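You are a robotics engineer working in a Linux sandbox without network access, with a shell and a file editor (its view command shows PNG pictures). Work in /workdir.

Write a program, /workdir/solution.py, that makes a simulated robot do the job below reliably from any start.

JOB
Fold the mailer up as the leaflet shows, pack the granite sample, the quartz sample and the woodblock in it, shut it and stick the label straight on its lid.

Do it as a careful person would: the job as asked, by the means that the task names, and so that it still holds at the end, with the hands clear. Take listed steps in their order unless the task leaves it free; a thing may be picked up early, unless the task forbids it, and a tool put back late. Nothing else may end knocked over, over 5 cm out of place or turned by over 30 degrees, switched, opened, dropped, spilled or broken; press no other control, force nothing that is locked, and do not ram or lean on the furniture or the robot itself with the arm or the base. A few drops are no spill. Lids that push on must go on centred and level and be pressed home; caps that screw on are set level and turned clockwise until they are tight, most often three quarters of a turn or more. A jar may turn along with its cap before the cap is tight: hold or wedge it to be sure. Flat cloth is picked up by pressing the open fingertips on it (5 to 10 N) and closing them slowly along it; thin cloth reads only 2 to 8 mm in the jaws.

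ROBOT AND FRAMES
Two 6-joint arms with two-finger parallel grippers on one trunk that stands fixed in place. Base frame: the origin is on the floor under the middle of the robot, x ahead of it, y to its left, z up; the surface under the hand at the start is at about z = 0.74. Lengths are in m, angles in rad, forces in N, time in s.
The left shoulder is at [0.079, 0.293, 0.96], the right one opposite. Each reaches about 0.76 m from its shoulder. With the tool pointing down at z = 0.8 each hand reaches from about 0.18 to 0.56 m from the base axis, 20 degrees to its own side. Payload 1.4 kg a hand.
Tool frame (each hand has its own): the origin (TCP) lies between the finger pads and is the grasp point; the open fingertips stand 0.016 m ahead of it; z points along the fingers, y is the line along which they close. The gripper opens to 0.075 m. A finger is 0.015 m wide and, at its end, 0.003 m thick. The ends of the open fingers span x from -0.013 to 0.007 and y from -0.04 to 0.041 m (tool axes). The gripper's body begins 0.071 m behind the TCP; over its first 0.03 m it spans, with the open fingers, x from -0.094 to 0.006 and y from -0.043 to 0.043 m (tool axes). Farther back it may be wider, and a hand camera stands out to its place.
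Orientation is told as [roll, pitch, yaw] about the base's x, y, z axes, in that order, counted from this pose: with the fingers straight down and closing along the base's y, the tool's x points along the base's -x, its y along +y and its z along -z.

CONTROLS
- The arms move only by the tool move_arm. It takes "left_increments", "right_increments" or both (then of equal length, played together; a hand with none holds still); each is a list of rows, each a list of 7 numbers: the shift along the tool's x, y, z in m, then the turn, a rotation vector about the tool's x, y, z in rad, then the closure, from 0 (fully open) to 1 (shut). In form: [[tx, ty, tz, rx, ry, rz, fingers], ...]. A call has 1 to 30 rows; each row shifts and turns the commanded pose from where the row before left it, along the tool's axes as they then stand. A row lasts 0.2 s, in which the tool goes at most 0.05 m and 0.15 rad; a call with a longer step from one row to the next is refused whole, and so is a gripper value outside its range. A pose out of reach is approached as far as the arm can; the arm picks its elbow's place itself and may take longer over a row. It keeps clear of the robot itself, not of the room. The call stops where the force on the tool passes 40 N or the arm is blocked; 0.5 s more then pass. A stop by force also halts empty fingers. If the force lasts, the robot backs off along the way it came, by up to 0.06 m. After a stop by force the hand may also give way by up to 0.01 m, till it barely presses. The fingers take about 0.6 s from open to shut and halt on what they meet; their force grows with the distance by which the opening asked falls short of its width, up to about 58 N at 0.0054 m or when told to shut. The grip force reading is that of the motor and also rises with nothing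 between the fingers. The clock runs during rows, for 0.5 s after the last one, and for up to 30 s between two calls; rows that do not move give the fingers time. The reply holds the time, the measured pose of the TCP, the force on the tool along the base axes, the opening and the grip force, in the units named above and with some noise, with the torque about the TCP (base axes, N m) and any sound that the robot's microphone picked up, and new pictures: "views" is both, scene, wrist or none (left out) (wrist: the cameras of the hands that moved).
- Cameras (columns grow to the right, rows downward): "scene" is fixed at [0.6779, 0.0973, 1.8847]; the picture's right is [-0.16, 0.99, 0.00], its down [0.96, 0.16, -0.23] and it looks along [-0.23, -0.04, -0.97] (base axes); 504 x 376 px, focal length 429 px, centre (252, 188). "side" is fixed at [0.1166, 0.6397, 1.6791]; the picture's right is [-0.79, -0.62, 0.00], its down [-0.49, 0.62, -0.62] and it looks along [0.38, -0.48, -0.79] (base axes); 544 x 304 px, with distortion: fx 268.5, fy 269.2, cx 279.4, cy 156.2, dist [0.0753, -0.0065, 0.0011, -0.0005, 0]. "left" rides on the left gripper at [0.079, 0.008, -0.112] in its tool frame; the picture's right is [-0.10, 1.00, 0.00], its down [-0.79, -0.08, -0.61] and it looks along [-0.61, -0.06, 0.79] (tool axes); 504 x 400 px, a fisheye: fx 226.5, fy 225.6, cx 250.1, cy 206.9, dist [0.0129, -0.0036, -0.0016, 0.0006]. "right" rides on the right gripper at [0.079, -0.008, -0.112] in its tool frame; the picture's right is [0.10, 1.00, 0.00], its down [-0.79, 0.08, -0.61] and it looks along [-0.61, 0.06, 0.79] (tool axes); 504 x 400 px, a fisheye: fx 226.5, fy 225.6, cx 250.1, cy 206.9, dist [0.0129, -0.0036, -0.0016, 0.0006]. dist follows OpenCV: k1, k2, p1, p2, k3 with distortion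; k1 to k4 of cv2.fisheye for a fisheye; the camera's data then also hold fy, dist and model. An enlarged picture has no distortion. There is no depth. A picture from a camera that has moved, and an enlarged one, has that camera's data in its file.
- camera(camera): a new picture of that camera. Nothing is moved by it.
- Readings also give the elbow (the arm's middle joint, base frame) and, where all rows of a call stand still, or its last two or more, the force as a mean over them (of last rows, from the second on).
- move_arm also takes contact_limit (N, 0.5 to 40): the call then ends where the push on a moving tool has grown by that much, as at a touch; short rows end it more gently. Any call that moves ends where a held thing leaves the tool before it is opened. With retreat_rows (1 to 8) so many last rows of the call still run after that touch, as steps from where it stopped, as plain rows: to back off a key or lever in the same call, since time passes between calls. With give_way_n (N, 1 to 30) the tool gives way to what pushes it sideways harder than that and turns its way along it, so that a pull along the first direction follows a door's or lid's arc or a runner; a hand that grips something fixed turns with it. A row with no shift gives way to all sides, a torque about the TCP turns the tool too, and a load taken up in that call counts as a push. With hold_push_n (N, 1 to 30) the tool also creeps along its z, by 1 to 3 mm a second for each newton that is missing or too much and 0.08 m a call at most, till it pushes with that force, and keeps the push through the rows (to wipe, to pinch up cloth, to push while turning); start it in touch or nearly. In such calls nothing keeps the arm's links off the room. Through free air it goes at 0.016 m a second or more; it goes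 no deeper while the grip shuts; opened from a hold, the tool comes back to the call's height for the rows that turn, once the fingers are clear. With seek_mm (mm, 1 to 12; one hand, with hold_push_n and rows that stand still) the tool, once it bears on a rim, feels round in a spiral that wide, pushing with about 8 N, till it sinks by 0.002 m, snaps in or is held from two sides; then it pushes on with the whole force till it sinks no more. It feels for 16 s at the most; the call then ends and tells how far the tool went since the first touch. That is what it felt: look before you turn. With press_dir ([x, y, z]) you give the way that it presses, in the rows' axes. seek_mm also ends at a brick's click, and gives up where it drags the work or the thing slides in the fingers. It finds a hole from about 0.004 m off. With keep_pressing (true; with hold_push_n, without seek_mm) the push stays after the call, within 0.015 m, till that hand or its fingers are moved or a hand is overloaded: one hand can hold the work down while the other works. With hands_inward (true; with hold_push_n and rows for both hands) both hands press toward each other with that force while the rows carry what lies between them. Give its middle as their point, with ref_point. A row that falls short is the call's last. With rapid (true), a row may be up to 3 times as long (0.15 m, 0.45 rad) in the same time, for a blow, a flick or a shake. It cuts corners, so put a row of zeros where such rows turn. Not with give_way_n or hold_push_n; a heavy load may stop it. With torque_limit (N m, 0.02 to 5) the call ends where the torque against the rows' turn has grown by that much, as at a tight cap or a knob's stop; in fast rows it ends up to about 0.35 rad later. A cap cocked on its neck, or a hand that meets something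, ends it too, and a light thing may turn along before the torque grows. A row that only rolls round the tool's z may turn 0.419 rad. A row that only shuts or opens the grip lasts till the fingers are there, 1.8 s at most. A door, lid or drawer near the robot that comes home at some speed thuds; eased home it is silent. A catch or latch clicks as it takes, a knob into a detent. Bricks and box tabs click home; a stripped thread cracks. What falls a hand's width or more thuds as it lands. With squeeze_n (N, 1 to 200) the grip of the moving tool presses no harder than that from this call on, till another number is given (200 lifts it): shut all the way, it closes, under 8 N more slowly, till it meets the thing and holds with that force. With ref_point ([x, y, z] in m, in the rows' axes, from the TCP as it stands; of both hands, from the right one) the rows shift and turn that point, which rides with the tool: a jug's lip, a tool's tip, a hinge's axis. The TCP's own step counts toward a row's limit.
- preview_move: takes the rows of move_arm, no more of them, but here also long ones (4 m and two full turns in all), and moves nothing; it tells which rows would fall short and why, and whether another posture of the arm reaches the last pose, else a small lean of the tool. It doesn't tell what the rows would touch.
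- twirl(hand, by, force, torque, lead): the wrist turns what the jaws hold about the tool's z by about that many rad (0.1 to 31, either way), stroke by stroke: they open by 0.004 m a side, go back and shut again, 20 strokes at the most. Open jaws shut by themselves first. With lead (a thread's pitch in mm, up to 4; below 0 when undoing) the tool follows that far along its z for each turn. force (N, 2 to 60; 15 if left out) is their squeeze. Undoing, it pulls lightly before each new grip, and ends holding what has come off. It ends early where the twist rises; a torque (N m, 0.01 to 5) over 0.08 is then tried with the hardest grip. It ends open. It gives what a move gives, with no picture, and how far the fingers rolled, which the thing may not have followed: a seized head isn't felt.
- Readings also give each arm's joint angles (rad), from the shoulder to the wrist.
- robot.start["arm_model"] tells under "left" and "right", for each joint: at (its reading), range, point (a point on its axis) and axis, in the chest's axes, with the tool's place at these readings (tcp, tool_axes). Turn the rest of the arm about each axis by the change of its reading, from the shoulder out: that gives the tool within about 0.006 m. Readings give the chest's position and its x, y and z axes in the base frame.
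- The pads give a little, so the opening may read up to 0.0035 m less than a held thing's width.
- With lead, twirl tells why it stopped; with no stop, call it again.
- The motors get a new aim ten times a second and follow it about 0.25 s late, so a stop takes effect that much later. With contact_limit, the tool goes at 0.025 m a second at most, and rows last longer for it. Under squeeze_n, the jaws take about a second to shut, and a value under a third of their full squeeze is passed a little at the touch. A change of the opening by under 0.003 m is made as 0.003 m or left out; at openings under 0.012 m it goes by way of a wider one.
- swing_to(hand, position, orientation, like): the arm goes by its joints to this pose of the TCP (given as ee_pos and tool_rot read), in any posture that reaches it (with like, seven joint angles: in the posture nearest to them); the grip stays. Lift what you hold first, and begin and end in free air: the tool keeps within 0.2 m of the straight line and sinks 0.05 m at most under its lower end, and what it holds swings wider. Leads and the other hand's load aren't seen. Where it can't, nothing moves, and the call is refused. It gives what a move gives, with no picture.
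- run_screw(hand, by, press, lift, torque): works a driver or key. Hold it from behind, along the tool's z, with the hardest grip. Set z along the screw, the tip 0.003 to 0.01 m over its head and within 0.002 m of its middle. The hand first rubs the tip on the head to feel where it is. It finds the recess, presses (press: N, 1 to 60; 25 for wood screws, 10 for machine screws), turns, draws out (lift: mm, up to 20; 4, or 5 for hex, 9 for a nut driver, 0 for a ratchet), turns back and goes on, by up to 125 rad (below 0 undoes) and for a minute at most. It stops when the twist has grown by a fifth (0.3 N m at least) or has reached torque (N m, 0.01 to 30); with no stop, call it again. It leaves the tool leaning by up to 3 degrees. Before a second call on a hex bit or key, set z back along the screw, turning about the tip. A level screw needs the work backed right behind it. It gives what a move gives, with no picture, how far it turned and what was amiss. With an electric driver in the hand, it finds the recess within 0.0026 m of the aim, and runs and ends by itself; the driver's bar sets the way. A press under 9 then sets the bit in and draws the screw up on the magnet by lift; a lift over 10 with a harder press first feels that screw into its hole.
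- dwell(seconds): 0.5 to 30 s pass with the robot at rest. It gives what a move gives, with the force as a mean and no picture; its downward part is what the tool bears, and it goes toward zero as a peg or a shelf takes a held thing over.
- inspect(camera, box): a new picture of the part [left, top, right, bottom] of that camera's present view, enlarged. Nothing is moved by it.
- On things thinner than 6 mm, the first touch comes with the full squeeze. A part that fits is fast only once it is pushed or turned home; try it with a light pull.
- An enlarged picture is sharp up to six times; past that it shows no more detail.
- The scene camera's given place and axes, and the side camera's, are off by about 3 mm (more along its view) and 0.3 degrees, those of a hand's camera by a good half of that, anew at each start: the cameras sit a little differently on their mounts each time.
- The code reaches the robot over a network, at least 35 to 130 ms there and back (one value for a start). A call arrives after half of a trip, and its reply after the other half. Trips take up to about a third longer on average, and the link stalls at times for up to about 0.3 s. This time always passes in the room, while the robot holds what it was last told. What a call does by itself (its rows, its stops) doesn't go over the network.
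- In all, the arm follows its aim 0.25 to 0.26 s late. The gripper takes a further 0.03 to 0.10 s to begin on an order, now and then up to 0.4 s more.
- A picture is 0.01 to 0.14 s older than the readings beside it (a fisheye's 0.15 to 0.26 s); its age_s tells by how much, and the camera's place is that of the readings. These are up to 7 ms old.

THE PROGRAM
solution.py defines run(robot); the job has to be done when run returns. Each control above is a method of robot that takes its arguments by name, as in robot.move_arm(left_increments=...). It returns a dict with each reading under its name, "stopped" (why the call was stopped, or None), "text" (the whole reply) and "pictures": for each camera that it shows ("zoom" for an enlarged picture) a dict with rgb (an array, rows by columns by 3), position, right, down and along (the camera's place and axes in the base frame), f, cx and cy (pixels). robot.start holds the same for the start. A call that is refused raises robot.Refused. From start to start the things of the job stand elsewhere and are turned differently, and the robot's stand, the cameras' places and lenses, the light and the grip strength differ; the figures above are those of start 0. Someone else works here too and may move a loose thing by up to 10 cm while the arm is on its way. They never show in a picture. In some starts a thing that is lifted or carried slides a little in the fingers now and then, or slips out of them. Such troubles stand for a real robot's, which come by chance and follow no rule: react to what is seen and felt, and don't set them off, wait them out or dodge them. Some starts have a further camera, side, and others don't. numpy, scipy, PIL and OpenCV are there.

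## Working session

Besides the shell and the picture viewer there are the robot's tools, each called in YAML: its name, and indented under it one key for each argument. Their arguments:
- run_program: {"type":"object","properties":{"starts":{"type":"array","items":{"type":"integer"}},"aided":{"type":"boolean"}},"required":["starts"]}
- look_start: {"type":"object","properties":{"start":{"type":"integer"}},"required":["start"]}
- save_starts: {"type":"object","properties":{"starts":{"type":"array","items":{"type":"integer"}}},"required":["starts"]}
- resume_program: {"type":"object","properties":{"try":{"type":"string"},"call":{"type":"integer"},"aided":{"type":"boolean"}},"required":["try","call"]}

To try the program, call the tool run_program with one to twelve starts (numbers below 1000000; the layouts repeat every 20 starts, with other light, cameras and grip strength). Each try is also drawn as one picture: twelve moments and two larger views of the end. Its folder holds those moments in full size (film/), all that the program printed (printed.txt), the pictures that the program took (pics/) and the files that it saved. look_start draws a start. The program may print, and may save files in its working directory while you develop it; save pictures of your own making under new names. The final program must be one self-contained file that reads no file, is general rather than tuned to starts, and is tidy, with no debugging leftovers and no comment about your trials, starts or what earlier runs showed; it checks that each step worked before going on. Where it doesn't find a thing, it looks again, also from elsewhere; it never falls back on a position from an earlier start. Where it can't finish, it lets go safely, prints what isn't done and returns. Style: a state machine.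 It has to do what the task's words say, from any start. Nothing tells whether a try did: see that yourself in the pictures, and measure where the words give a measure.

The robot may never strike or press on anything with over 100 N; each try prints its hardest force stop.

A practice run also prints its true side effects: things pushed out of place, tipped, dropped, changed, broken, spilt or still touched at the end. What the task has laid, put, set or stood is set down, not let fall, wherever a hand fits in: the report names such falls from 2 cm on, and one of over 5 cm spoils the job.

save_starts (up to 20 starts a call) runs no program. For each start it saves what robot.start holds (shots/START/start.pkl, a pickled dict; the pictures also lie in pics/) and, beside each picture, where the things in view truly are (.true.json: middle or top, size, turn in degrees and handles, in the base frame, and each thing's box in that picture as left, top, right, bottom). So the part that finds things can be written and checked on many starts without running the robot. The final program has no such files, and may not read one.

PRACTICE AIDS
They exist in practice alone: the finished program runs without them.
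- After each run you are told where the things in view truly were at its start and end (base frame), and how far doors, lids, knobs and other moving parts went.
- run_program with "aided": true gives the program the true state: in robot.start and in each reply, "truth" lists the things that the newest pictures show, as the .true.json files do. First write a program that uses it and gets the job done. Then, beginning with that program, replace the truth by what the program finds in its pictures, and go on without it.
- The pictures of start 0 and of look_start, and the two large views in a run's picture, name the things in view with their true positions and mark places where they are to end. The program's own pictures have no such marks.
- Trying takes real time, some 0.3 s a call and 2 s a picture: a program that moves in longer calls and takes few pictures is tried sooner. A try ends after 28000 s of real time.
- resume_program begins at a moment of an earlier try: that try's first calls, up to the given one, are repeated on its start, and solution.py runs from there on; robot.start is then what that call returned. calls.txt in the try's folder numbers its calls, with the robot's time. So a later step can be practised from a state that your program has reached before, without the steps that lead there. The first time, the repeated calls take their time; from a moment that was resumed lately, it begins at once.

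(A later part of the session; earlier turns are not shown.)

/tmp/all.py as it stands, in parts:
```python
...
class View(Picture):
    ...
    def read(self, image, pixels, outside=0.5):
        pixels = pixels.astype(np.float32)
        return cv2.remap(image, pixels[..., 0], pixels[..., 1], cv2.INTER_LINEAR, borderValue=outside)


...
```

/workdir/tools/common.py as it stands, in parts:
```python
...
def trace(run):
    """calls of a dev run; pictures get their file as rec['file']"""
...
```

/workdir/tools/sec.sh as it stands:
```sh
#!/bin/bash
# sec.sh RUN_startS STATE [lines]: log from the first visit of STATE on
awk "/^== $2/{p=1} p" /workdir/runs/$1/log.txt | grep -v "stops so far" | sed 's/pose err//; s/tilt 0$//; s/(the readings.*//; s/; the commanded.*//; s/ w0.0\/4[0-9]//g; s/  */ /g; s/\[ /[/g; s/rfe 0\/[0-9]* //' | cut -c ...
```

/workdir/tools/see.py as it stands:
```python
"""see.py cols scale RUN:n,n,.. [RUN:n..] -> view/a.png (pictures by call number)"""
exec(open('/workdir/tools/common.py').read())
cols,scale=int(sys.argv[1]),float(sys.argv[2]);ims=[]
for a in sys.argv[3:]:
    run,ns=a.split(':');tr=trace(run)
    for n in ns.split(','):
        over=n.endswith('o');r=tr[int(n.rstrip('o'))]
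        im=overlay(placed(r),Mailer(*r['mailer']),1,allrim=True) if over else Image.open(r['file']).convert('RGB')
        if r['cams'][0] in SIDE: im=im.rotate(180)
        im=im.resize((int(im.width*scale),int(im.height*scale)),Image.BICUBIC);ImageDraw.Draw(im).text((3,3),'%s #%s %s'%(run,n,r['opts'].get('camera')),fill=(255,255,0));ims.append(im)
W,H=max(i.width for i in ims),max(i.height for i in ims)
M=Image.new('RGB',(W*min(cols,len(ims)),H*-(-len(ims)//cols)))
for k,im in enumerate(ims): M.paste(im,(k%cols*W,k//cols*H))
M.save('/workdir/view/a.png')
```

```bash
cd /workdir && tools/sec.sh 060_start42 start_front 34 200 | grep -v "^hold"; echo; tools/sec.sh 060_start51 start_front 36 200| grep -v "^hold"
```

```text
== start_front #55 t87
 look #58 right n=302 [-0.6 -0.4 -0.5] -0.4 
pried #61 t100 r [144 -80 32] d[5 -2 -1] F[-5 0 -1] w39.8/3 l [10 -5 5] d[0 -1 3] F[1 1 -22] w0.0/39 | rfe=32 | [-0.6 -0.4 0.5] -0.4 
 look #63 right n=299 rfe 11/11 [-0.3 0. 0.7] -0.4 
 look #65 right n=348 rfe 10/11 [1.2 0.4 1.4] -0.2 
zipped #68 t114 r [100 -118 4] d[9 -1 0] F[-5 5 1] w70.0/4 l [8 -6 4] d[-1 -4 1] F[2 -3 -22] w0.0/39 | fron=5 rfe=20 | [1.2 0.4 1.4] -0.2 
lifted #70 t117 r [109 -103 38] d[-1 -2 -2] F[-2 5 2] w70.0/3 l [8 -6 4] d[-1 -4 2] F[1 -2 -22] | fron=38 rfe=17 | [1.2 0.4 1.4] -0.2 
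 look #72 right n=340 fron 15/16 rfe 13/13 [1.8 0.5 1.6] -0.3 
== front_wall #73 t121
caught #77 t130 r [79 -95 36] d[-5 7 1] F[2 3 2] w38.4/1 l [37 30 5] d[-1 -4 1] F[1 -3 -22] w0.0/39 | fron=57 rfe=13 | [1.8 -0.5 1.6] -0.3 
forced 5.2 #80 t134 r [80 -51 50] d[-3 -1 1] F[0 5 -1] w26.9/2 l [37 30 5] d[0 -5 1] F[1 -3 -23] | fron=99 rfe=13 | [1.8 -0.5 1.6] -0.3 
forced 5.7 #82 t135 r [80 -45 49] d[-3 -7 1] F[0 8 -3] w26.9/3 l [37 30 5] d[-1 -5 1] F[1 -3 -22] | fron=100 rfe=12 | [1.8 -0.5 1.6] -0.3 
forced 7.2 #84 t137 r [80 -45 49] d[-3 -7 1] F[-1 9 -4] w27.2/4 l [37 30 5] d[-1 -4 1] F[1 -4 -22] | fron=101 rfe=12 | [1.8 -0.5 1.6] -0.3 
forced 8.7 #86 t138 r [80 -45 49] d[-3 -4 1] F[1 9 -1] w27.2/4 l [37 30 5] d[-1 -3 1] F[1 -6 -22] | fron=104 rfe=11 rt=1 | [1.8 -0.5 0.6] -0.3 
forced 9.7 #88 t140 r [80 -43 48] d[-3 -1 1] F[0 9 -2] w27.2/4 l [37 30 5] d[-1 -4 2] F[1 -6 -23] | fron=112 rfe=10 ro=-2 rt=2 | [1.8 -0.5 0.6] -0.3 tilt 1
 TEXT #89 stopped in row 4 (left hand): the force on the tool passed its limit at 40 N 
TROUBLE a move was stopped on its way
failed #91 t143 r [79 -37 49] d[0 0 0] F[0 0 -1] w26.5/0 | fron=71 rfe=9 | [5.8 -32.6 1.6] -6.3 
 look #99 None n=523 [-0.3 -0.5 0.5] 0.0 
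 look #101 right n=474 rfe 13/9 [-0.2 1.4 -1.1] 0.2 
slid r [142 -62 5] d[1 6 3] F[-1 -6 -11] l [-131 5 5] d[2 -5 -1] F[1 -2 -10]
 look #106 right n=392 rfe 13/9 [0.9 -0.3 -0.9] 0.3 
 stroke (0.431 0.058 -81) -> (0.395 0.050 -90) miss [6.8 -1.9] 2.3
== start_front #106 t169
== front_wall #107 t171
 look #110 right n=258 fron 60/63 rfe 13/9 [1.9 0.3 -0.2] 0.3 
caught #114 t183 r [79 -86 42] d[1 3 -3] F[0 0 0] w75.1/0 l [37 30 5] d[-1 -4 2] F[0 -3 -22] | fron=63 rfe=9 | [1.9 0.3 0.8] 0.3 
forced 4.5 #117 t187 r [80 -43 48] d[-2 4 8] F[-1 6 -3] w25.8/1 l [37 30 5] d[-1 -4 3] F[1 -3 -22] | fron=115 rfe=7 ro=-2 rt=2 | [1.9 0.3 -0.2] 0.3 
 TEXT #118 stopped in row 3 (left hand): the force on the tool passed its limit at 40 N 
TROUBLE a move was stopped on its way
failed #120 t190 r [77 -36 55] d[0 0 0] F[0 0 0] w25.8/1 | fron=78 rfe=9 | [5.7 -28.9 0.8] -5.7 

== start_front #82 t129
 look #85 right n=322 [-1.4 0.5 0.3] -0.6 
pried #88 t142 r [144 -80 32] d[6 1 -2] F[-5 0 -1] w40.0/2 l [10 -5 5] d[-1 -1 1] F[0 1 -21] w0.0/38 | rfe=32 | [-1.4 0.5 1.3] -0.6 
 look #90 right n=299 rfe 10/11 [-0.5 1.2 2.1] -0.7 
 look #92 right n=345 rfe 9/11 [-1. 1. 2.5] -0.6 
zipped #95 t156 r [100 -118 4] d[15 3 0] F[-6 6 0] w70.3/2 l [10 -6 4] d[-2 -3 0] F[2 -2 -21] w0.0/39 | fron=4 rfe=19 | [-1. 1. 2.5] -0.6 
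lifted #97 t158 r [115 -103 38] d[-1 1 -3] F[-2 5 3] w70.0/3 l [10 -6 4] d[-2 -3 0] F[2 -2 -22] w0.0/39 | fron=37 rfe=21 | [-1. 1. 2.5] -0.6 
 look #99 right n=346 fron 15/15 rfe 12/13 [-0.8 0.7 2.4] -0.5 
== front_wall #100 t162
caught #104 t171 r [79 -95 36] d[-3 9 -2] F[2 2 3] w38.9/1 l [37 30 5] d[0 -4 -2] F[1 -3 -20] w0.0/38 | fron=56 rfe=13 | [-0.8 0.7 2.4] -0.5 
forced 5.3 #107 t174 r [80 -51 50] d[-1 -1 -3] F[0 5 1] w26.3/3 l [37 30 5] d[0 -5 -2] F[0 -3 -20] | fron=99 rfe=13 | [-0.8 0.7 2.4] -0.5 
forced 5.6 #109 t176 r [80 -45 48] d[-2 -6 -2] F[-2 8 -4] w26.6/3 l [37 30 5] d[1 -5 -1] F[0 -3 -21] w0.0/38 | fron=100 rfe=12 | [-0.8 0.7 2.4] -0.5 
forced 6.9 #111 t177 r [80 -44 48] d[-2 -7 -1] F[-1 9 -4] w26.6/3 l [37 30 5] d[0 -4 -1] F[0 -5 -20] w0.0/39 | fron=101 rfe=12 | [-0.8 0.7 2.4] -0.5 
forced 8.3 #113 t179 r [80 -43 48] d[-2 -5 -1] F[1 9 -2] w26.6/4 l [37 30 5] d[0 -4 -1] F[1 -5 -21] w0.0/39 | fron=104 rfe=11 rt=1 | [-0.8 0.7 1.4] -0.5 
forced 9.4 #115 t180 r [80 -41 47] d[-2 -3 -1] F[0 9 -2] w26.6/5 l [37 30 5] d[0 -3 0] F[0 -6 -21] w0.0/38 | fron=110 rfe=10 ro=-2 rt=2 | [-0.8 0.7 1.4] -0.5 
 TEXT #116 stopped in row 3 (left hand): the force on the tool passed its limit at 40 N 
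TROUBLE a move was stopped on its way
failed #118 t183 r [78 -39 45] d[0 0 0] F[0 1 0] w26.0/0 | fron=84 rfe=9 | [-0.3 -19.3 1.4] -3.5 
 look #126 None n=530 rfe 12/9 [0.4 1.1 0.8] 0.2 
 look #128 right n=442 rfe 12/9 [0.7 2.5 -0.3] 0.4 
slid r [124 -32 4] d[-6 6 2] F[-1 -5 -11] w0.0/34 l [-158 1 4] d[0 -2 -1] F[-3 -3 -10] w0.0/39
 look #133 right n=411 rfe 12/9 [-0.7 1.4 -0.1] -0.5 
 stroke (0.423 0.036 -86) -> (0.395 0.050 -90) miss [1.4 -0.3] 0.5
== start_front #133 t208
== front_wall #134 t209
 look #137 right n=251 fron 58/62 rfe 12/9 [-1.3 2.4 0. ] -0.7 
caught #141 t221 r [79 -87 41] d[-1 4 -2] F[0 0 0] w74.8/0 l [37 30 5] d[-2 -3 0] F[0 -3 -21] w0.0/38 | fron=62 rfe=9 | [-1.3 2.4 1. ] -0.7 
forced 4.5 #144 t225 r [80 -42 48] d[-1 5 5] F[-2 6 -5] w26.9/2 l [37 30 5] d[-2 -3 1] F[1 -3 -22] w0.0/38 | fron=117 rfe=7 ro=-2 rt=2 | [-1.3 2.4 0. ] -0.7 
 TEXT #145 stopped in row 2 (left hand): the force on the tool passed its limit at 40 N 
TROUBLE a move was stopped on its way
failed #147 t228 r [78 -38 52] d[0 1 0] F[0 1 0] w26.6/0 | fron=77 rfe=9 | [2.6 -24.6 0. ] -5.7 
 look #155 None n=517 rfe 12/9 [0.9 1.4 1.1] -0.6 
 look #157 right n=431 rfe 12/9 [1.3 3.6 0.7] -0.5 
```

```bash
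cd /workdir && ls -la --time-style=full-iso runs/060_start42/{log.txt,state_0*} | head -4; ls -la --time-style=full-iso runs/059_start42/log.txt runs/058_start51/log.txt; python3 tools/see.py 3 0.9 060_start42:398,400,401,402 060_start49:359,361
```

```text
-rw-r--r-- 1 agent agent 23766 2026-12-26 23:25:23.577727530 +0000 runs/060_start42/log.txt
-rw-r--r-- 1 agent agent  2397 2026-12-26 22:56:24.520947255 +0000 runs/060_start42/state_007_calibrate.pkl
-rw-r--r-- 1 agent agent  2744 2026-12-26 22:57:47.622855385 +0000 runs/060_start42/state_040_plan.pkl
-rw-r--r-- 1 agent agent 38289 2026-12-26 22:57:59.361801370 +0000 runs/060_start42/state_046_clear.pkl
-rw-r--r-- 1 agent agent 5563 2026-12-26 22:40:03.725849676 +0000 runs/058_start51/log.txtls: cannot access 'runs/059_start42/log.txt': No such file or directory
Traceback (most recent call last):
  File "/workdir/tools/see.py", line 8, in <module>
    im=overlay(placed(r),Mailer(*r['mailer']),1,allrim=True) if over else Image.open(r['file']).convert('RGB')
                                                                                     ~^^^^^^^^
KeyError: 'file'
```

View /workdir/view/a.png

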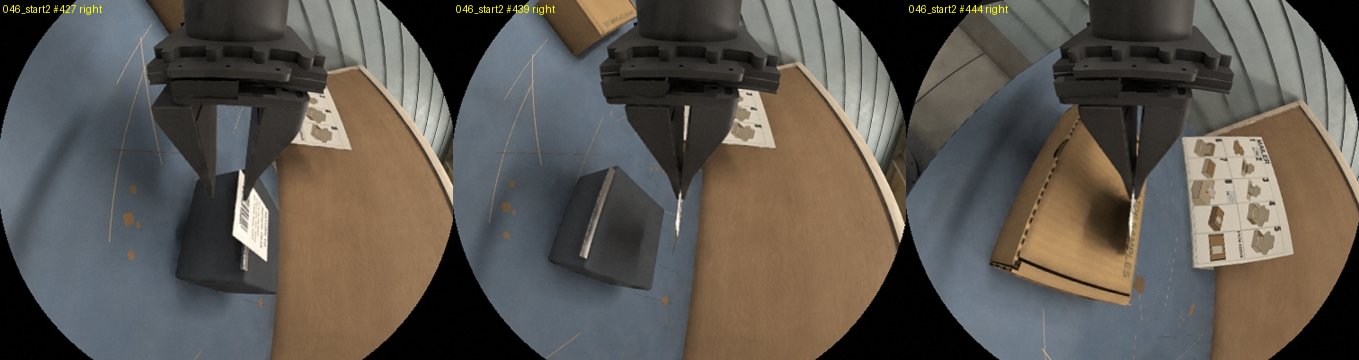

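```bash
cd /workdir && python3 - <<'E'
exec(open('tools/common.py').read())
for run,a,b in (('060_start42',382,403),('060_start49',350,371),('060_start40',255,274)):
    tr=trace(run); print(run,[(n,tr[n]['opts'].get('camera')) for n in range(a,b) if 'file' in tr[n]])
E
python3 tools/see.py 3 0.9 060_start42:395,399,400,401 060_start49:357,359
```

```text
060_start42 [(383, 'right'), (388, 'left'), (390, 'left'), (392, 'left'), (395, 'left'), (396, 'side'), (399, 'left'), (400, 'left'), (401, 'right'), (402, 'side')]
060_start49 [(352, 'right'), (357, 'left'), (359, 'left'), (361, 'left'), (364, 'left'), (365, 'side'), (368, 'left'), (369, 'left'), (370, 'right')]
060_start40 [(257, 'left'), (258, 'right'), (259, 'side'), (265, 'scene'), (269, 'scene'), (273, 'scene')]
```

View /workdir/view/a.png

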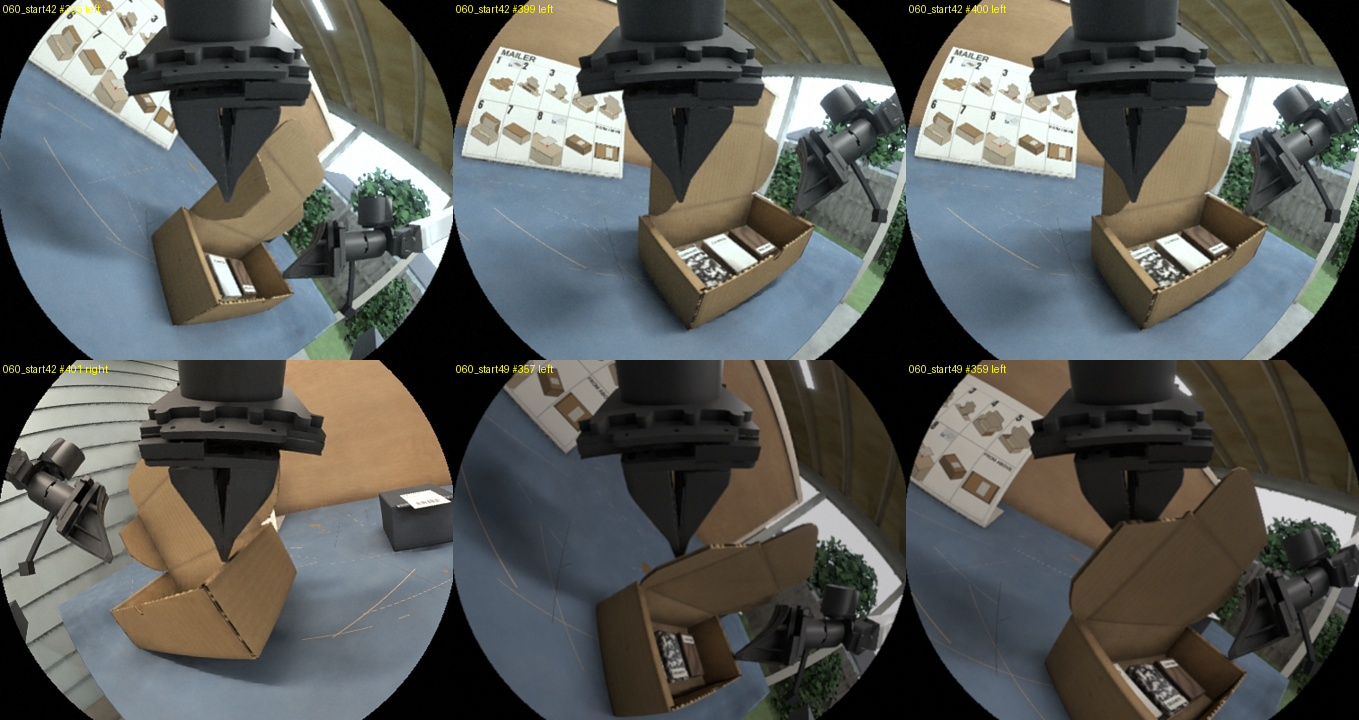

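```bash
cd /workdir && cat tools/common.py | head -60; python3 - <<'E'
exec(open('tools/common.py').read())
for run,ns in (('060_start42',(383,388,390,392,395,396)),('060_start49',(352,357,359,361,377,382))):
    tr=trace(run)
    for n in ns:
        r=tr[n]; T={e['name']:e for e in r.get('truth',[])}
        print(run,n,{k[7:]:round(e['now'],1) for k,e in T.items() if 'now' in e and any(w in k for w in('lid','back wall','tuck','left wall top','left outer'))}, T.get('mailer',{}).get('centre'),T.get('mailer',{}).get('yaw'))
E
tools/sec.sh 060_start49 wings 60 200 | tail -42 | grep -v "^hold" | cut -c1-170 | head -30;  tools/sec.sh 060_start42 wings 80 200 | tail -24 | cut -c1-200
```

```text
import sys,json,pickle,glob,os
_src=''.join(open(_f).read() for _f in sorted(glob.glob('/workdir/src/[a-y]_*.py')));open('/tmp/all.py','w').write(_src);exec(compile(_src,'/tmp/all.py','exec'))

from PIL import Image,ImageDraw
np.set_printoptions(precision=4,suppress=True,linewidth=200)
def load(f):
    f=f[:-4] if f.endswith('.png') else f
    d=json.load(open(f+'.json'));d['rgb']=np.array(Image.open(f+'.png').convert('RGB'));return Picture(d)
def plane(pic,o,a,b,ra,rb,res,grid=0.01):
    A,B=np.meshgrid(np.arange(ra[0],ra[1],res),np.arange(rb[1],rb[0],-res))
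    im=Image.fromarray(pic.sample(o+A[...,None]*a+B[...,None]*b))
    if grid:
        d=ImageDraw.Draw(im,'RGBA')
        for k in range(int(np.ceil(ra[0]/grid)),int(ra[1]/grid)+1):
            x=(k*grid-ra[0])/res;d.line([x,0,x,im.height],fill=(0,255,255,160 if k%5==0 else 50))
            if k%2==0:d.text((x+1,0),str(round(k*grid*1000)),fill=(255,255,0))
        for k in range(int(np.ceil(rb[0]/grid)),int(rb[1]/grid)+1):
            y=(rb[1]-k*grid)/res;d.line([0,y,im.width,y],fill=(0,255,255,160 if k%5==0 else 50))
            if k%2==0:d.text((0,y),str(round(k*grid*1000)),fill=(255,255,0))
    return im
HALF=np.array([(0,-111),(8,-114),(11,-122),(100.5,-122),(100.5,-120.5),(130,-118.5),(155,-104),(155,-61.5),(167,-60.5),(167,-56.5),(234.5,-53.5),(234.5,53.5),(167,56.5),(167,60.5),(155,61.5),(155,104),(130,118.5),(100.5,120.5),(100,126.5),(110,131),(120,139),(130,150),(138,161),(146.5,174),(146.5,211.5),(92.5,230),(92.5,237),(87.5,237),(87.5,272),(86,280),(81,287.5),(74,292.5),(65,294)])*1e-3
OUT=np.r_[HALF,HALF[::-1]*[-1,1]]
def truth(i):
    th={}
    for f in glob.glob(f'/workdir/shots/{i}/pics/*.true.json'):
        for e in json.load(open(f))['things']: th[e['name']]=e
    return th
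def loadv(f):
    f=f[:-4] if f.endswith('.png') else f
    d=json.load(open(f+'.json'));d['rgb']=np.array(Image.open(f+'.png').convert('RGB'));return View(d)
def overlay(v,m,scale=2,guess=None,allrim=False):
    im=Image.fromarray(v.rgb).resize((v.rgb.shape[1]*scale,v.rgb.shape[0]*scale),Image.BICUBIC);d=ImageDraw.Draw(im)
    def dots(px,col):
        for x,y in (px+0.5)*scale-0.5: d.rectangle([x-.5,y-.5,x+.5,y+.5],fill=col)
    if guess: dots(outline_points(v,guess)[2],(255,255,0))
    if allrim:
        fr=list(m.frames().values());dots(v.project(np.array([fr[n][1]+fr[n][0][:,:2]@uv*MM for n,uv in zip(RIM_PANEL,RIM_PLACE)])),(0,255,255))
    _,P,px,ac=outline_points(v,m)
    if len(px):
        e=find_edges(v,px,ac,3);ok=np.abs(e)<1.2;dots(px[ok],(0,255,0));dots(px[~ok],(255,0,0))
    return im
def trace(run):
    """calls of a dev run; pictures get their file as rec['file']"""
    d=sorted(glob.glob('/workdir/runs/%s*'%run),key=len)[0] if not run.startswith('/') else run;out=[]
    with open(d+'/trace.pkl','rb') as f:
        while True:
            try: out.append(pickle.load(f))
            except EOFError: break
    fs=[f for f in sorted(glob.glob(d+'/pics/*.png'),key=lambda f:int(os.path.basename(f).split('_')[0]))]
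    pics=[r for r in out if r['cams']]
    for r,f in zip(pics[::-1],fs[::-1]):
        assert f.endswith(r['cams'][0]+'.png'),(f,r['cams']);r['file']=f
    return {r['n']:r for r in out}
def placed(rec):
    """the view of a traced picture, where the program took it to be"""
    v=loadv(rec['file']);c=rec['cams'][0]
    if c in SIDE:
        a=Arm.__new__(Arm);a.hand=c;a.home=solve_arm(c,np.array([0.38,0.3*SIDE[c],0.85]),DOWN);a.__dict__.update({k:x for k,x in rec['arms'][c].items() if k!='q'});a.place_view(v,rec['arms'][c]['q'])
    elif rec['opts'].get('camera')=='scene':
        v.position=v.position+rec['scene_error'][:3];v.axes=v.axes@from_rotvec(rec['scene_error'][3:]).T
060_start42 383 {'right lid wing': 0.1, 'left wall top': 93.2, 'left lid wing': 0.5, 'lid': -0.9} [0.403, 0.05, 0.741] -87.0
060_start42 388 {'left lid wing': 22.5, 'right lid wing': 0.1, 'left wall top': 93.1, 'left outer wall': 89.6} [0.402, 0.05, 0.741] -86.0
060_start42 390 {'left lid wing': 88.2, 'left wall top': 93.1, 'right lid wing': 0.1, 'left outer wall': 89.6} [0.401, 0.05, 0.741] -86.0
060_start42 392 {'left lid wing': 162.3, 'lid': -5.1, 'left wall top': 93.0, 'tuck flap': -0.0} [0.401, 0.05, 0.741] -86.0
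060_start42 395 {'left lid wing': 96.6, 'left wall top': 92.9, 'right lid wing': 0.1, 'left outer wall': 89.6} [0.401, 0.05, 0.741] -86.0
060_start42 396 {'left lid wing': 96.6, 'left wall top': 92.9, 'right lid wing': 0.1, 'left outer wall': 89.6} [0.401, 0.05, 0.741] -86.0
060_start49 352 {'right lid wing': 0.2, 'lid': -0.8, 'tuck flap': 0.0, 'back wall': 89.6} [0.397, 0.054, 0.741] -87.0
060_start49 357 {'left lid wing': 18.8, 'left wall top': 92.8, 'right lid wing': 0.2, 'left outer wall': 89.6} [0.393, 0.055, 0.741] -85.0
060_start49 359 {'left lid wing': 19.4, 'right lid wing': 0.2, 'left wall top': 92.8, 'lid': 13.1} [0.387, 0.057, 0.741] -82.0
060_start49 361 {'left lid wing': 7.3, 'right lid wing': 0.2, 'lid': 12.0, 'left wall top': 92.8} [0.396, 0.053, 0.75] -86.0
060_start49 377 {'right lid wing': -0.5, 'lid': 7.5, 'tuck flap': -0.8, 'back wall': 90.8, 'left wall top': 92.7} [0.398, 0.027, 0.741] -83.0
060_start49 382 {'left lid wing': 17.3, 'right lid wing': -0.5, 'left wall top': 92.7, 'left outer wall': 89.6} [0.398, 0.027, 0.741] -83.0
== wings #350 t597
 look #352 right n=257 rfe 82/90 rbe 84/90 rt 85/91 ri 95/88 [-4.5 3.7 1.2] -0.3 
wing #357 t610 l [124 29 120] d[-3 4 1] F[0 -2 0] r [-103 -21 68] d[4 -4 3] F[0 1 -18] | lbe=90 lo=90 lt=93 lw=19 rfe=90 rbe=90 ro=90 rt=94 ri=86 | [-3.3 7.6 1.2] -2.3 
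wing #359 t613 l [89 19 120] d[5 14 8] F[-3 -1 -1] r [-103 -21 68] d[5 -4 3] F[0 1 -19] | lid=13 lbe=90 lt=93 lw=19 rfe=90 rbe=90 ro=90 rt=94 ri=86 | [-1. 13.5 1.2] -5.3 
wing #361 t615 l [54 49 120] d[26 42 48] F[-10 1 -7] r [-103 -21 68] d[-2 -4 2] F[5 3 -23] | fron=89 lid=12 lt=93 lw=7 rfe=90 rbe=90 ro=90 rt=94 ri=86 | [-5.4 4.7 -7.8] -
wing bent #364 t628 l [140 -10 130] d[0 -2 -3] F[-1 -1 0] r [-103 -21 68] d[2 -3 2] F[2 1 -19] | fron=89 lo=90 lt=93 lw=5 rfe=90 rbe=90 ro=90 rt=94 ri=86 li=87 | [-6.4 5.
TROUBLE the mailer is not to be made out
failed #369 t631 r [103 -21 120] d[2 -5 -5] F[1 0 2] | lfe=90 lo=90 lt=93 li=87 lw=5 rbe=90 ro=90 rt=93 ri=86 | [-27.2 8.8 -23.8] -2.3 tilt 14
 look #375 None n=117 lfe 82/90 lbe 84/90 lt 85/93 li 95/87 lw 90/5 [-4.4 2.2 0.9] -0.2 
== wings #375 t638
 look #377 right n=191 lid 0/8 lt 85/93 rbe 84/90 rt 85/93 ri 95/86 [-4.7 3.6 1.1] -0.2 
wing #382 t652 l [124 29 120] d[-2 3 4] F[-1 -2 -1] r [-103 -23 68] d[3 -2 2] F[1 1 -19] | lbe=90 lo=90 lt=93 lw=17 rfe=90 rbe=90 ro=90 rt=94 ri=86 | [-4.7 3.6 1.1] -0.2 
wing #384 t654 l [89 19 120] d[0 15 10] F[-1 -2 -1] r [-103 -23 68] d[4 -1 3] F[0 1 -20] | lid=24 lbe=90 lo=90 lt=93 lw=15 rbe=90 ro=90 rt=94 ri=86 | [-4.7 3.6 1.1] -0.2 
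wing #386 t656 l [54 49 120] d[6 27 33] F[-4 0 -4] r [-103 -23 68] d[-6 -8 -10] F[-1 -1 -14] | fron=90 lid=18 lt=92 lw=8 rbe=90 ro=90 rt=95 ri=85 rw=-2 | [-30.4 -0.4 0.1]
wing bent #389 t669 l [140 -10 130] d[1 -2 -2] F[0 -1 0] r [-103 -23 68] d[-5 -10 -13] F[-1 -2 -13] | fron=90 lid=10 lo=90 lt=92 lw=6 rbe=90 ro=90 rt=95 ri=85 rw=-1 rfe=9
TROUBLE the mailer is not to be made out
failed #394 t673 r [103 -23 120] d[-1 1 2] F[0 0 0] | lfe=90 lo=90 lt=92 li=87 lw=6 rfe=90 ro=90 rt=95 ri=85 rw=-1 | [-26.6 14.3 1.1] -5.2 
 look #400 None n=131 lfe 82/90 lbe 84/90 lt 85/92 li 95/87 lw 90/6 rfe 82/90 rt 85/95 [-4.3 2.2 0.9] -0.3 
== wings #400 t680
 look #402 right n=206 lid 0/10 lt 85/92 rbe 84/90 rt 85/95 ri 95/85 [-4.5 3.6 1.3] -0.4 
wing #407 t694 l [124 29 120] d[-1 3 3] F[0 -3 0] r [-103 -23 68] d[6 -3 0] F[-1 1 -18] | lbe=90 lo=90 lt=92 lw=17 rfe=90 rbe=90 ro=90 rt=95 ri=85 rw=-1 | [-4.5 3.6 1.3] 
wing #409 t696 l [89 19 120] d[0 17 11] F[-2 -2 0] r [-103 -23 68] d[6 -3 0] F[-1 2 -19] | lid=22 lbe=90 lo=90 lt=92 lw=18 rbe=90 ro=90 rt=95 ri=85 rw=-2 | [-4.5 3.6 1.3]
wing #411 t698 l [54 49 120] d[17 35 37] F[-10 0 -7] r [-103 -23 68] d[-6 -1 -6] F[3 2 -18] | fron=90 lid=20 tuck=2 lt=92 lw=7 rbe=90 ro=90 rt=95 ri=85 | [-20.8 -6.3 -2.7
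wing bent #414 t710 l [140 -10 130] d[-2 -1 -1] F[1 -1 0] r [-103 -23 68] d[-5 -13 -20] F[-2 -2 -11] | fron=90 lo=90 lt=92 lw=7 rfe=90 rbe=90 ro=90 rt=95 ri=85 | [-28. 13
TROUBLE the mailer is not to be made out
failed #419 t714 r [103 -23 120] d[-2 -1 4] F[0 0 0] | lid=10 lo=90 lt=92 li=87 lw=7 rfe=90 ro=90 rt=95 ri=85 | [-28. 13.5 0.3] -8.4 
 look #425 None n=130 lfe 82/90 lbe 84/90 lt 85/92 lw 90/7 rfe 82/90 rt 85/95 ri 95/85 [-3.1 1.3 0.4] 0.1 
wing #431 t769 r [89 19 120] d[0 12 11] F[-1 -2 -1] l [-101 -23 68] d[3 0 1] F[-1 0 -16] | lid=13 lfe=90 lbe=90 lo=90 lt=93 li=86 lw=100 rbe=90 rt=93 rw=6 | [-1.7 18.4 1.4] 8.6 
wing #433 t771 r [54 49 120] d[25 39 49] F[-7 0 -6] l [-101 -23 68] d[-6 1 0] F[6 2 -21] | fron=90 lid=11 tuck=2 lfe=90 lbe=90 lo=90 lt=93 li=86 lw=100 rw=2 | [5. 6.5 -7.6] 2.6 tilt 5
wing bent #436 t784 r [140 -10 130] d[0 5 2] F[0 -2 0] l [-101 -23 68] d[0 0 1] F[0 0 -17] | fron=90 lfe=90 lbe=90 lo=90 lt=93 li=86 lw=99 rbe=90 rt=93 rw=9 | [2.4 18.9 1.4] 9.6 
== tuck #438 t785
gripped #440 t792 r [46 59 211] d[-1 0 -1] F[0 0 0] l [-101 -23 68] d[0 0 1] F[0 0 -17] | fron=90 lid=9 lfe=90 lbe=90 lo=90 lt=93 li=86 lw=99 rw=1 | [2.5 19.9 1.4] 9.6 
cranked #443 t798 r [46 62 190] d[3 17 40] F[-1 1 -4] l [-101 -23 68] d[0 0 1] F[0 0 -16] | fron=90 lid=7 lfe=90 lbe=90 lo=90 lt=93 li=86 lw=99 rw=1 | [2.5 19.9 1.4] 9.6 
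cranked #446 t800 r [46 80 173] d[14 20 84] F[-2 2 -8] l [-101 -23 68] d[0 0 0] F[1 -1 -15] | fron=90 back=88 lfe=90 lbe=90 lo=90 lt=93 li=86 lw=99 | [2.5 19.9 1.4] 9.6 
tuck bent #449 t804 r [91 16 228] d[-1 0 0] F[0 -1 0] w29.9/0 l [-101 -23 68] d[0 -1 0] F[1 1 -16] | fron=90 lid=10 tuck=2 lfe=90 lbe=90 lo=90 lt=93 li=86 lw=99 rw=1 | [2.5 19.9 1.4] 9.6 
TROUBLE the mailer is not to be made out
failed #452 t804 r [91 16 228] d[-1 0 0] F[0 -1 0] w29.9/0 l [-101 -23 68] d[0 -1 0] F[1 1 -16] | fron=90 lid=10 tuck=2 lfe=90 lbe=90 lo=90 lt=93 li=86 lw=99 rw=1 | [2.5 19.9 1.4] 9.6 
== tuck #466 t822
gripped #469 t832 r [46 59 211] d[-2 1 -1] F[0 -1 0] | back=91 lid=8 tuck=2 lw=99 rfe=90 rbe=90 ro=90 rt=93 ri=86 rw=1 | [2.5 19.9 1.4] 9.6 
cranked #472 t837 r [46 62 190] d[4 18 40] F[-2 1 -4] | back=90 lid=6 tuck=1 lt=93 lw=99 rbe=90 ro=90 rt=93 ri=86 rw=1 | [2.5 19.9 1.4] 9.6 
cranked #475 t840 r [46 80 173] d[9 20 85] F[-1 1 -8] | back=89 lt=93 lw=99 rbe=90 ro=90 rt=93 ri=86 rw=1 | [4.2 16.7 0.4] 8.6 
tuck bent #478 t844 r [91 16 228] d[-2 2 2] F[0 -1 1] w29.9/0 | back=91 lid=10 tuck=2 lw=99 rfe=90 rbe=90 ro=90 rt=93 ri=86 rw=1 | [4.2 16.7 1.4] 8.6 
TROUBLE the mailer is not to be made out
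failed #481 t844 r [91 16 228] d[-2 2 2] F[0 -1 1] w29.9/0 | back=91 lid=10 tuck=2 lw=99 rfe=90 rbe=90 ro=90 rt=93 ri=86 rw=1 | [4.2 16.7 1.4] 8.6 
== tuck #495 t862
gripped #498 t871 r [46 59 211] d[-2 0 1] F[0 2 0] | back=91 lid=8 tuck=2 lw=99 rfe=90 rbe=90 ro=90 rt=93 ri=86 rw=1 | [4.2 16.7 1.4] 8.6 
cranked #501 t876 r [46 62 190] d[3 17 38] F[-2 0 -3] | back=90 lid=7 lw=99 rfe=90 rbe=90 ro=90 rt=93 ri=86 rw=1 | [4.2 16.7 1.4] 8.6 
cranked #504 t878 r [46 80 173] d[9 19 85] F[-1 1 -8] | back=89 lt=93 lw=99 rbe=90 ro=90 rt=93 ri=86 rw=1 | [4.2 16.7 0.4] 8.6 
tuck bent #507 t882 r [91 16 228] d[-1 2 1] F[0 -1 0] w29.9/0 | back=91 lid=10 tuck=2 lw=99 rfe=90 rbe=90 ro=90 rt=93 ri=86 rw=1 | [4.2 16.7 1.4] 8.6 
TROUBLE the mailer is not to be made out
failed #510 t882 r [91 16 228] d[-1 2 1] F[0 -1 0] w29.9/0 | back=91 lid=10 tuck=2 lw=99 rfe=90 rbe=90 ro=90 rt=93 ri=86 rw=1 | [4.2 16.7 1.4] 8.6 
```

```bash
cd /workdir && python3 tools/see.py 3 0.9 060_start40:257,258,259,265,269 060_start49:382
```

```text
(no output)
```

View /workdir/view/a.png

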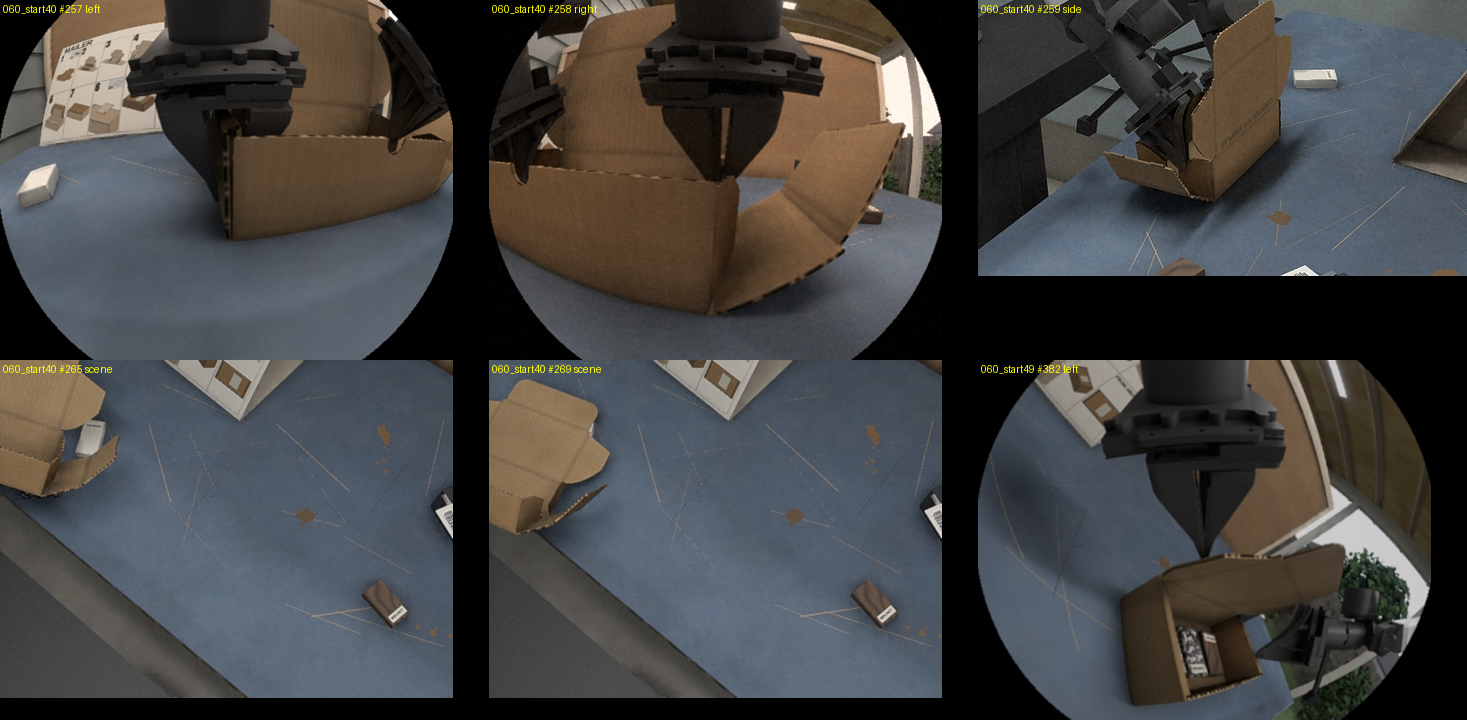

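```bash
cd /workdir && for s in 40 43 49; do tools/sec.sh 060_start$s front_wall 14 170 | awk '/== ears/{exit} 1' | grep -v "^hold\|TEXT" | sed 's/w0.0\/[0-9]*//'; done; tools/sec.sh 060_start42 front_wall 50 170 | awk '/== ears/{exit} 1' | tail -8; grep -h "^==" runs/060_start42/log.txt | tr '\n' ' '
```

```text
== front_wall #101 t168
caught #105 t177 r [79 -95 36] d[-2 6 -2] F[1 4 2] w39.0/2 l [37 30 5] d[-1 -3 0] F[1 -3 -22] | fron=52 rfe=14 | [-1.6 -2.1 3.3] -0.2 
forced 5.0 #108 t181 r [80 -50 50] d[0 -1 -1] F[0 6 0] w26.4/2 l [37 30 5] d[-1 -3 0] F[1 -3 -22] | fron=98 rfe=14 | [-1.6 -2.1 3.3] -0.2 
forced 5.4 #110 t182 r [80 -44 48] d[-1 -7 -1] F[-2 8 -4] w26.4/3 l [37 30 5] d[-1 -3 -1] F[1 -3 -21] | fron=99 rfe=14 | [-1.6 -2.1 3.3] -0.2 
forced 6.8 #112 t184 r [80 -43 48] d[-1 -7 -1] F[0 7 -2] w26.4/2 l [37 30 5] d[-1 -2 -1] F[1 -5 -21] | fron=99 rfe=14 | [-1.6 -2.1 3.3] -0.2 
forced 8.3 #114 t186 r [80 -43 48] d[0 -5 0] F[-1 9 -4] w26.7/4 l [37 30 5] d[-1 -1 0] F[0 -7 -21] | fron=101 rfe=13 | [-1.6 -2.1 2.3] -0.2 
forced 9.5 #116 t187 r [80 -41 47] d[-1 -2 0] F[0 9 -3] w26.7/4 l [37 30 5] d[-2 -2 1] F[2 -6 -23] | fron=108 rfe=12 ro=-2 rt=2 | [-1.6 -2.1 2.3] -0.2 
forced 10.0 #118 t189 r [80 -37 45] d[-1 0 0] F[0 9 -4] w26.7/4 l [37 30 5] d[-1 -2 1] F[1 -6 -21] | fron=117 lo=1 rfe=10 ro=-4 rt=4 | [-1.6 -2.1 1.3] -0.2 tilt 1
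forced 10.0 #120 t190 r [80 -31 42] d[4 11 -1] F[0 5 -2] w26.4/2 l [37 30 5] d[-2 -2 -1] F[0 -7 -20] | fron=134 rfe=-0 | [-1.6 -2.1 3.3] -0.2 
folded #123 t208 r [80 -16 30] d[2 3 4] F[-1 5 -8] w26.1/1 l [37 30 5] d[0 -1 0] F[1 -2 -21] | fron=145 rfe=-23 | [-1.6 -2.1 3.3] -0.2 
 look #125 right n=330 fron 88/86 rfe -8/-5 [-0.7 -0.3 2.5] 0.1 
== front_wall #67 t108
 look #70 right n=289 [-0.3 1. -0.1] -0.2 
caught #74 t121 r [79 -95 36] d[-3 5 -2] F[2 3 2] w38.6/2 l [37 30 5] d[1 -1 -2] F[0 -3 -20] | fron=50 | [-1.3 -1. 0.9] -1.2 
forced 4.7 #77 t125 r [80 -48 49] d[-2 0 0] F[0 5 -1] w26.1/2 l [37 30 5] d[1 -1 -2] F[-1 -3 -20] | fron=99 | [-1.3 -1. 0.9] -1.2 
forced 5.0 #79 t126 r [80 -42 47] d[-3 2 1] F[0 4 -1] w26.1/2 l [37 30 5] d[1 0 -2] F[0 -4 -20] | fron=110 | [-1.3 -1. 0.9] -1.2 
forced 5.0 #81 t128 r [80 -34 44] d[-3 3 1] F[0 4 -2] w26.1/2 l [37 30 5] d[1 -1 -3] F[0 -4 -20] | fron=121 | [-1.3 -1. 0.9] -1.2 
folded #84 t145 r [80 -16 30] d[-4 -2 4] F[-1 5 -8] w25.7/1 l [37 30 5] d[2 1 -1] F[0 -2 -19] | fron=141 rfe=-14 | [-1.3 -1. 0.9] -1.2 
 look #86 right n=324 fron 88/84 rfe 10/-0 [-0.7 0.9 1.9] -0.3 
== front_wall #90 t144
caught #94 t153 r [79 -95 37] d[-4 7 -2] F[3 2 3] w38.8/2 l [37 30 5] d[-1 -3 1] F[0 -4 -21] | fron=56 rfe=14 | [-0. 1.1 1.7] -0.8 
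forced 5.4 #97 t156 r [80 -52 50] d[-2 -1 -1] F[-1 7 -2] w26.2/2 l [37 30 5] d[-2 -4 1] F[1 -4 -22] | fron=99 rfe=14 | [-0. 1.1 1.7] -0.8 
forced 5.8 #99 t158 r [80 -46 49] d[-2 -6 0] F[-2 8 -4] w26.2/3 l [37 30 5] d[-2 -4 1] F[1 -4 -22] | fron=100 rfe=13 | [-0. 1.1 1.7] -0.8 
forced 7.2 #101 t159 r [80 -45 49] d[-2 -7 1] F[-1 9 -4] w26.2/4 l [37 30 5] d[-2 -3 1] F[0 -6 -21] | fron=100 rfe=13 | [-0. 1.1 0.7] -0.8 
forced 8.6 #103 t160 r [80 -45 48] d[-3 -6 1] F[1 9 -2] w26.2/4 l [37 30 5] d[-2 -3 1] F[1 -5 -22] | fron=102 rfe=12 | [-0. 1.1 0.7] -0.8 
forced 9.9 #105 t162 r [80 -44 48] d[-3 -2 1] F[1 9 -2] w26.2/4 l [37 30 5] d[-2 -2 2] F[1 -7 -23] | fron=108 rfe=11 ro=-2 rt=2 | [-0. 1.1 0.7] -0.8 
forced 10.0 #107 t163 r [80 -39 46] d[-3 -1 1] F[0 9 -3] w26.2/4 l [37 30 5] d[-2 -3 3] F[0 -7 -22] | fron=116 rfe=10 ro=-3 rt=3 | [-0. 1.1 -0.3] -0.8 tilt 1
forced 10.0 #109 t165 r [80 -35 44] d[1 11 -2] F[1 5 -2] w25.8/2 l [37 30 5] d[-2 -3 1] F[0 -7 -22] | fron=134 rfe=-0 rt=1 | [-0. 1.1 1.7] -0.8 
folded #112 t182 r [80 -16 30] d[1 0 4] F[-2 5 -9] w25.8/1 l [37 30 5] d[-1 -2 2] F[0 -1 -21] | fron=146 rfe=-28 | [-0. 1.1 1.7] -0.8 
 look #114 right n=330 fron 88/87 rfe -8/-10 [-1.3 1.7 2.3] -0.2 
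== front_wall #137 t219
 look #140 right n=254 fron 61/64 rfe 13/9 [1.2 0.6 -0.1] 0.2 
hold l [37 30 5] d[2 -1 3] F[0 0 -22]
caught #144 t232 r [79 -85 42] d[1 3 -2] F[-1 1 0] w74.8/0 l [37 30 5] d[-1 -4 1] F[1 -3 -22] | fron=64 rfe=9 | [1.2 0.6 0.9] 0.2 
forced 4.5 #147 t236 r [80 -42 48] d[-3 6 8] F[-1 5 -4] w26.5/2 l [37 30 5] d[-1 -4 2] F[1 -2 -22] | fron=116 rfe=7 ro=-2 rt=2 | [1.2 0.6 -0.1] 0.2 
forced 4.5 #149 t237 r [80 -34 44] d[-3 9 5] F[0 3 -2] w26.2/1 l [37 30 5] d[-1 -4 1] F[1 -3 -21] | fron=130 rfe=0 rt=1 | [1.2 0.6 0.9] 0.2 
folded #152 t255 r [80 -16 30] d[-3 2 6] F[-1 5 -9] w26.2/1 l [37 30 5] d[1 -2 3] F[0 -1 -22] | fron=147 rfe=-28 rt=1 | [1.2 0.6 0.9] 0.2 
 look #154 right n=323 fron 88/88 rfe -8/-11 [-0.5 -1. 1. ] 0.5 
== survey #0 t0 == calibrate #7 t10 == plan #40 t62 == clear #46 t70 == to_middle #47 t71 == start_front #55 t87 == front_wall #73 t121 == start_front #106 t169 == front_wall #107 t171 == start_front #136 t217 == front_wall #137 t219 == ears #156 t262 == ears #179 t310 == sides #202 t358 == sides #219 t392 == to_last_place #236 t424 == nudge_front #237 t425 == back_wall #246 t448 == first_side #272 t479 == second_side #293 t512 == pack #314 t545 == pack #332 t579 == pack #349 t612 == pack #359 t634 == pack #376 t668 == wings #381 t678 == wings #406 t720 == tuck #438 t785 == tuck #466 t822 == tuck #495 t862 
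```

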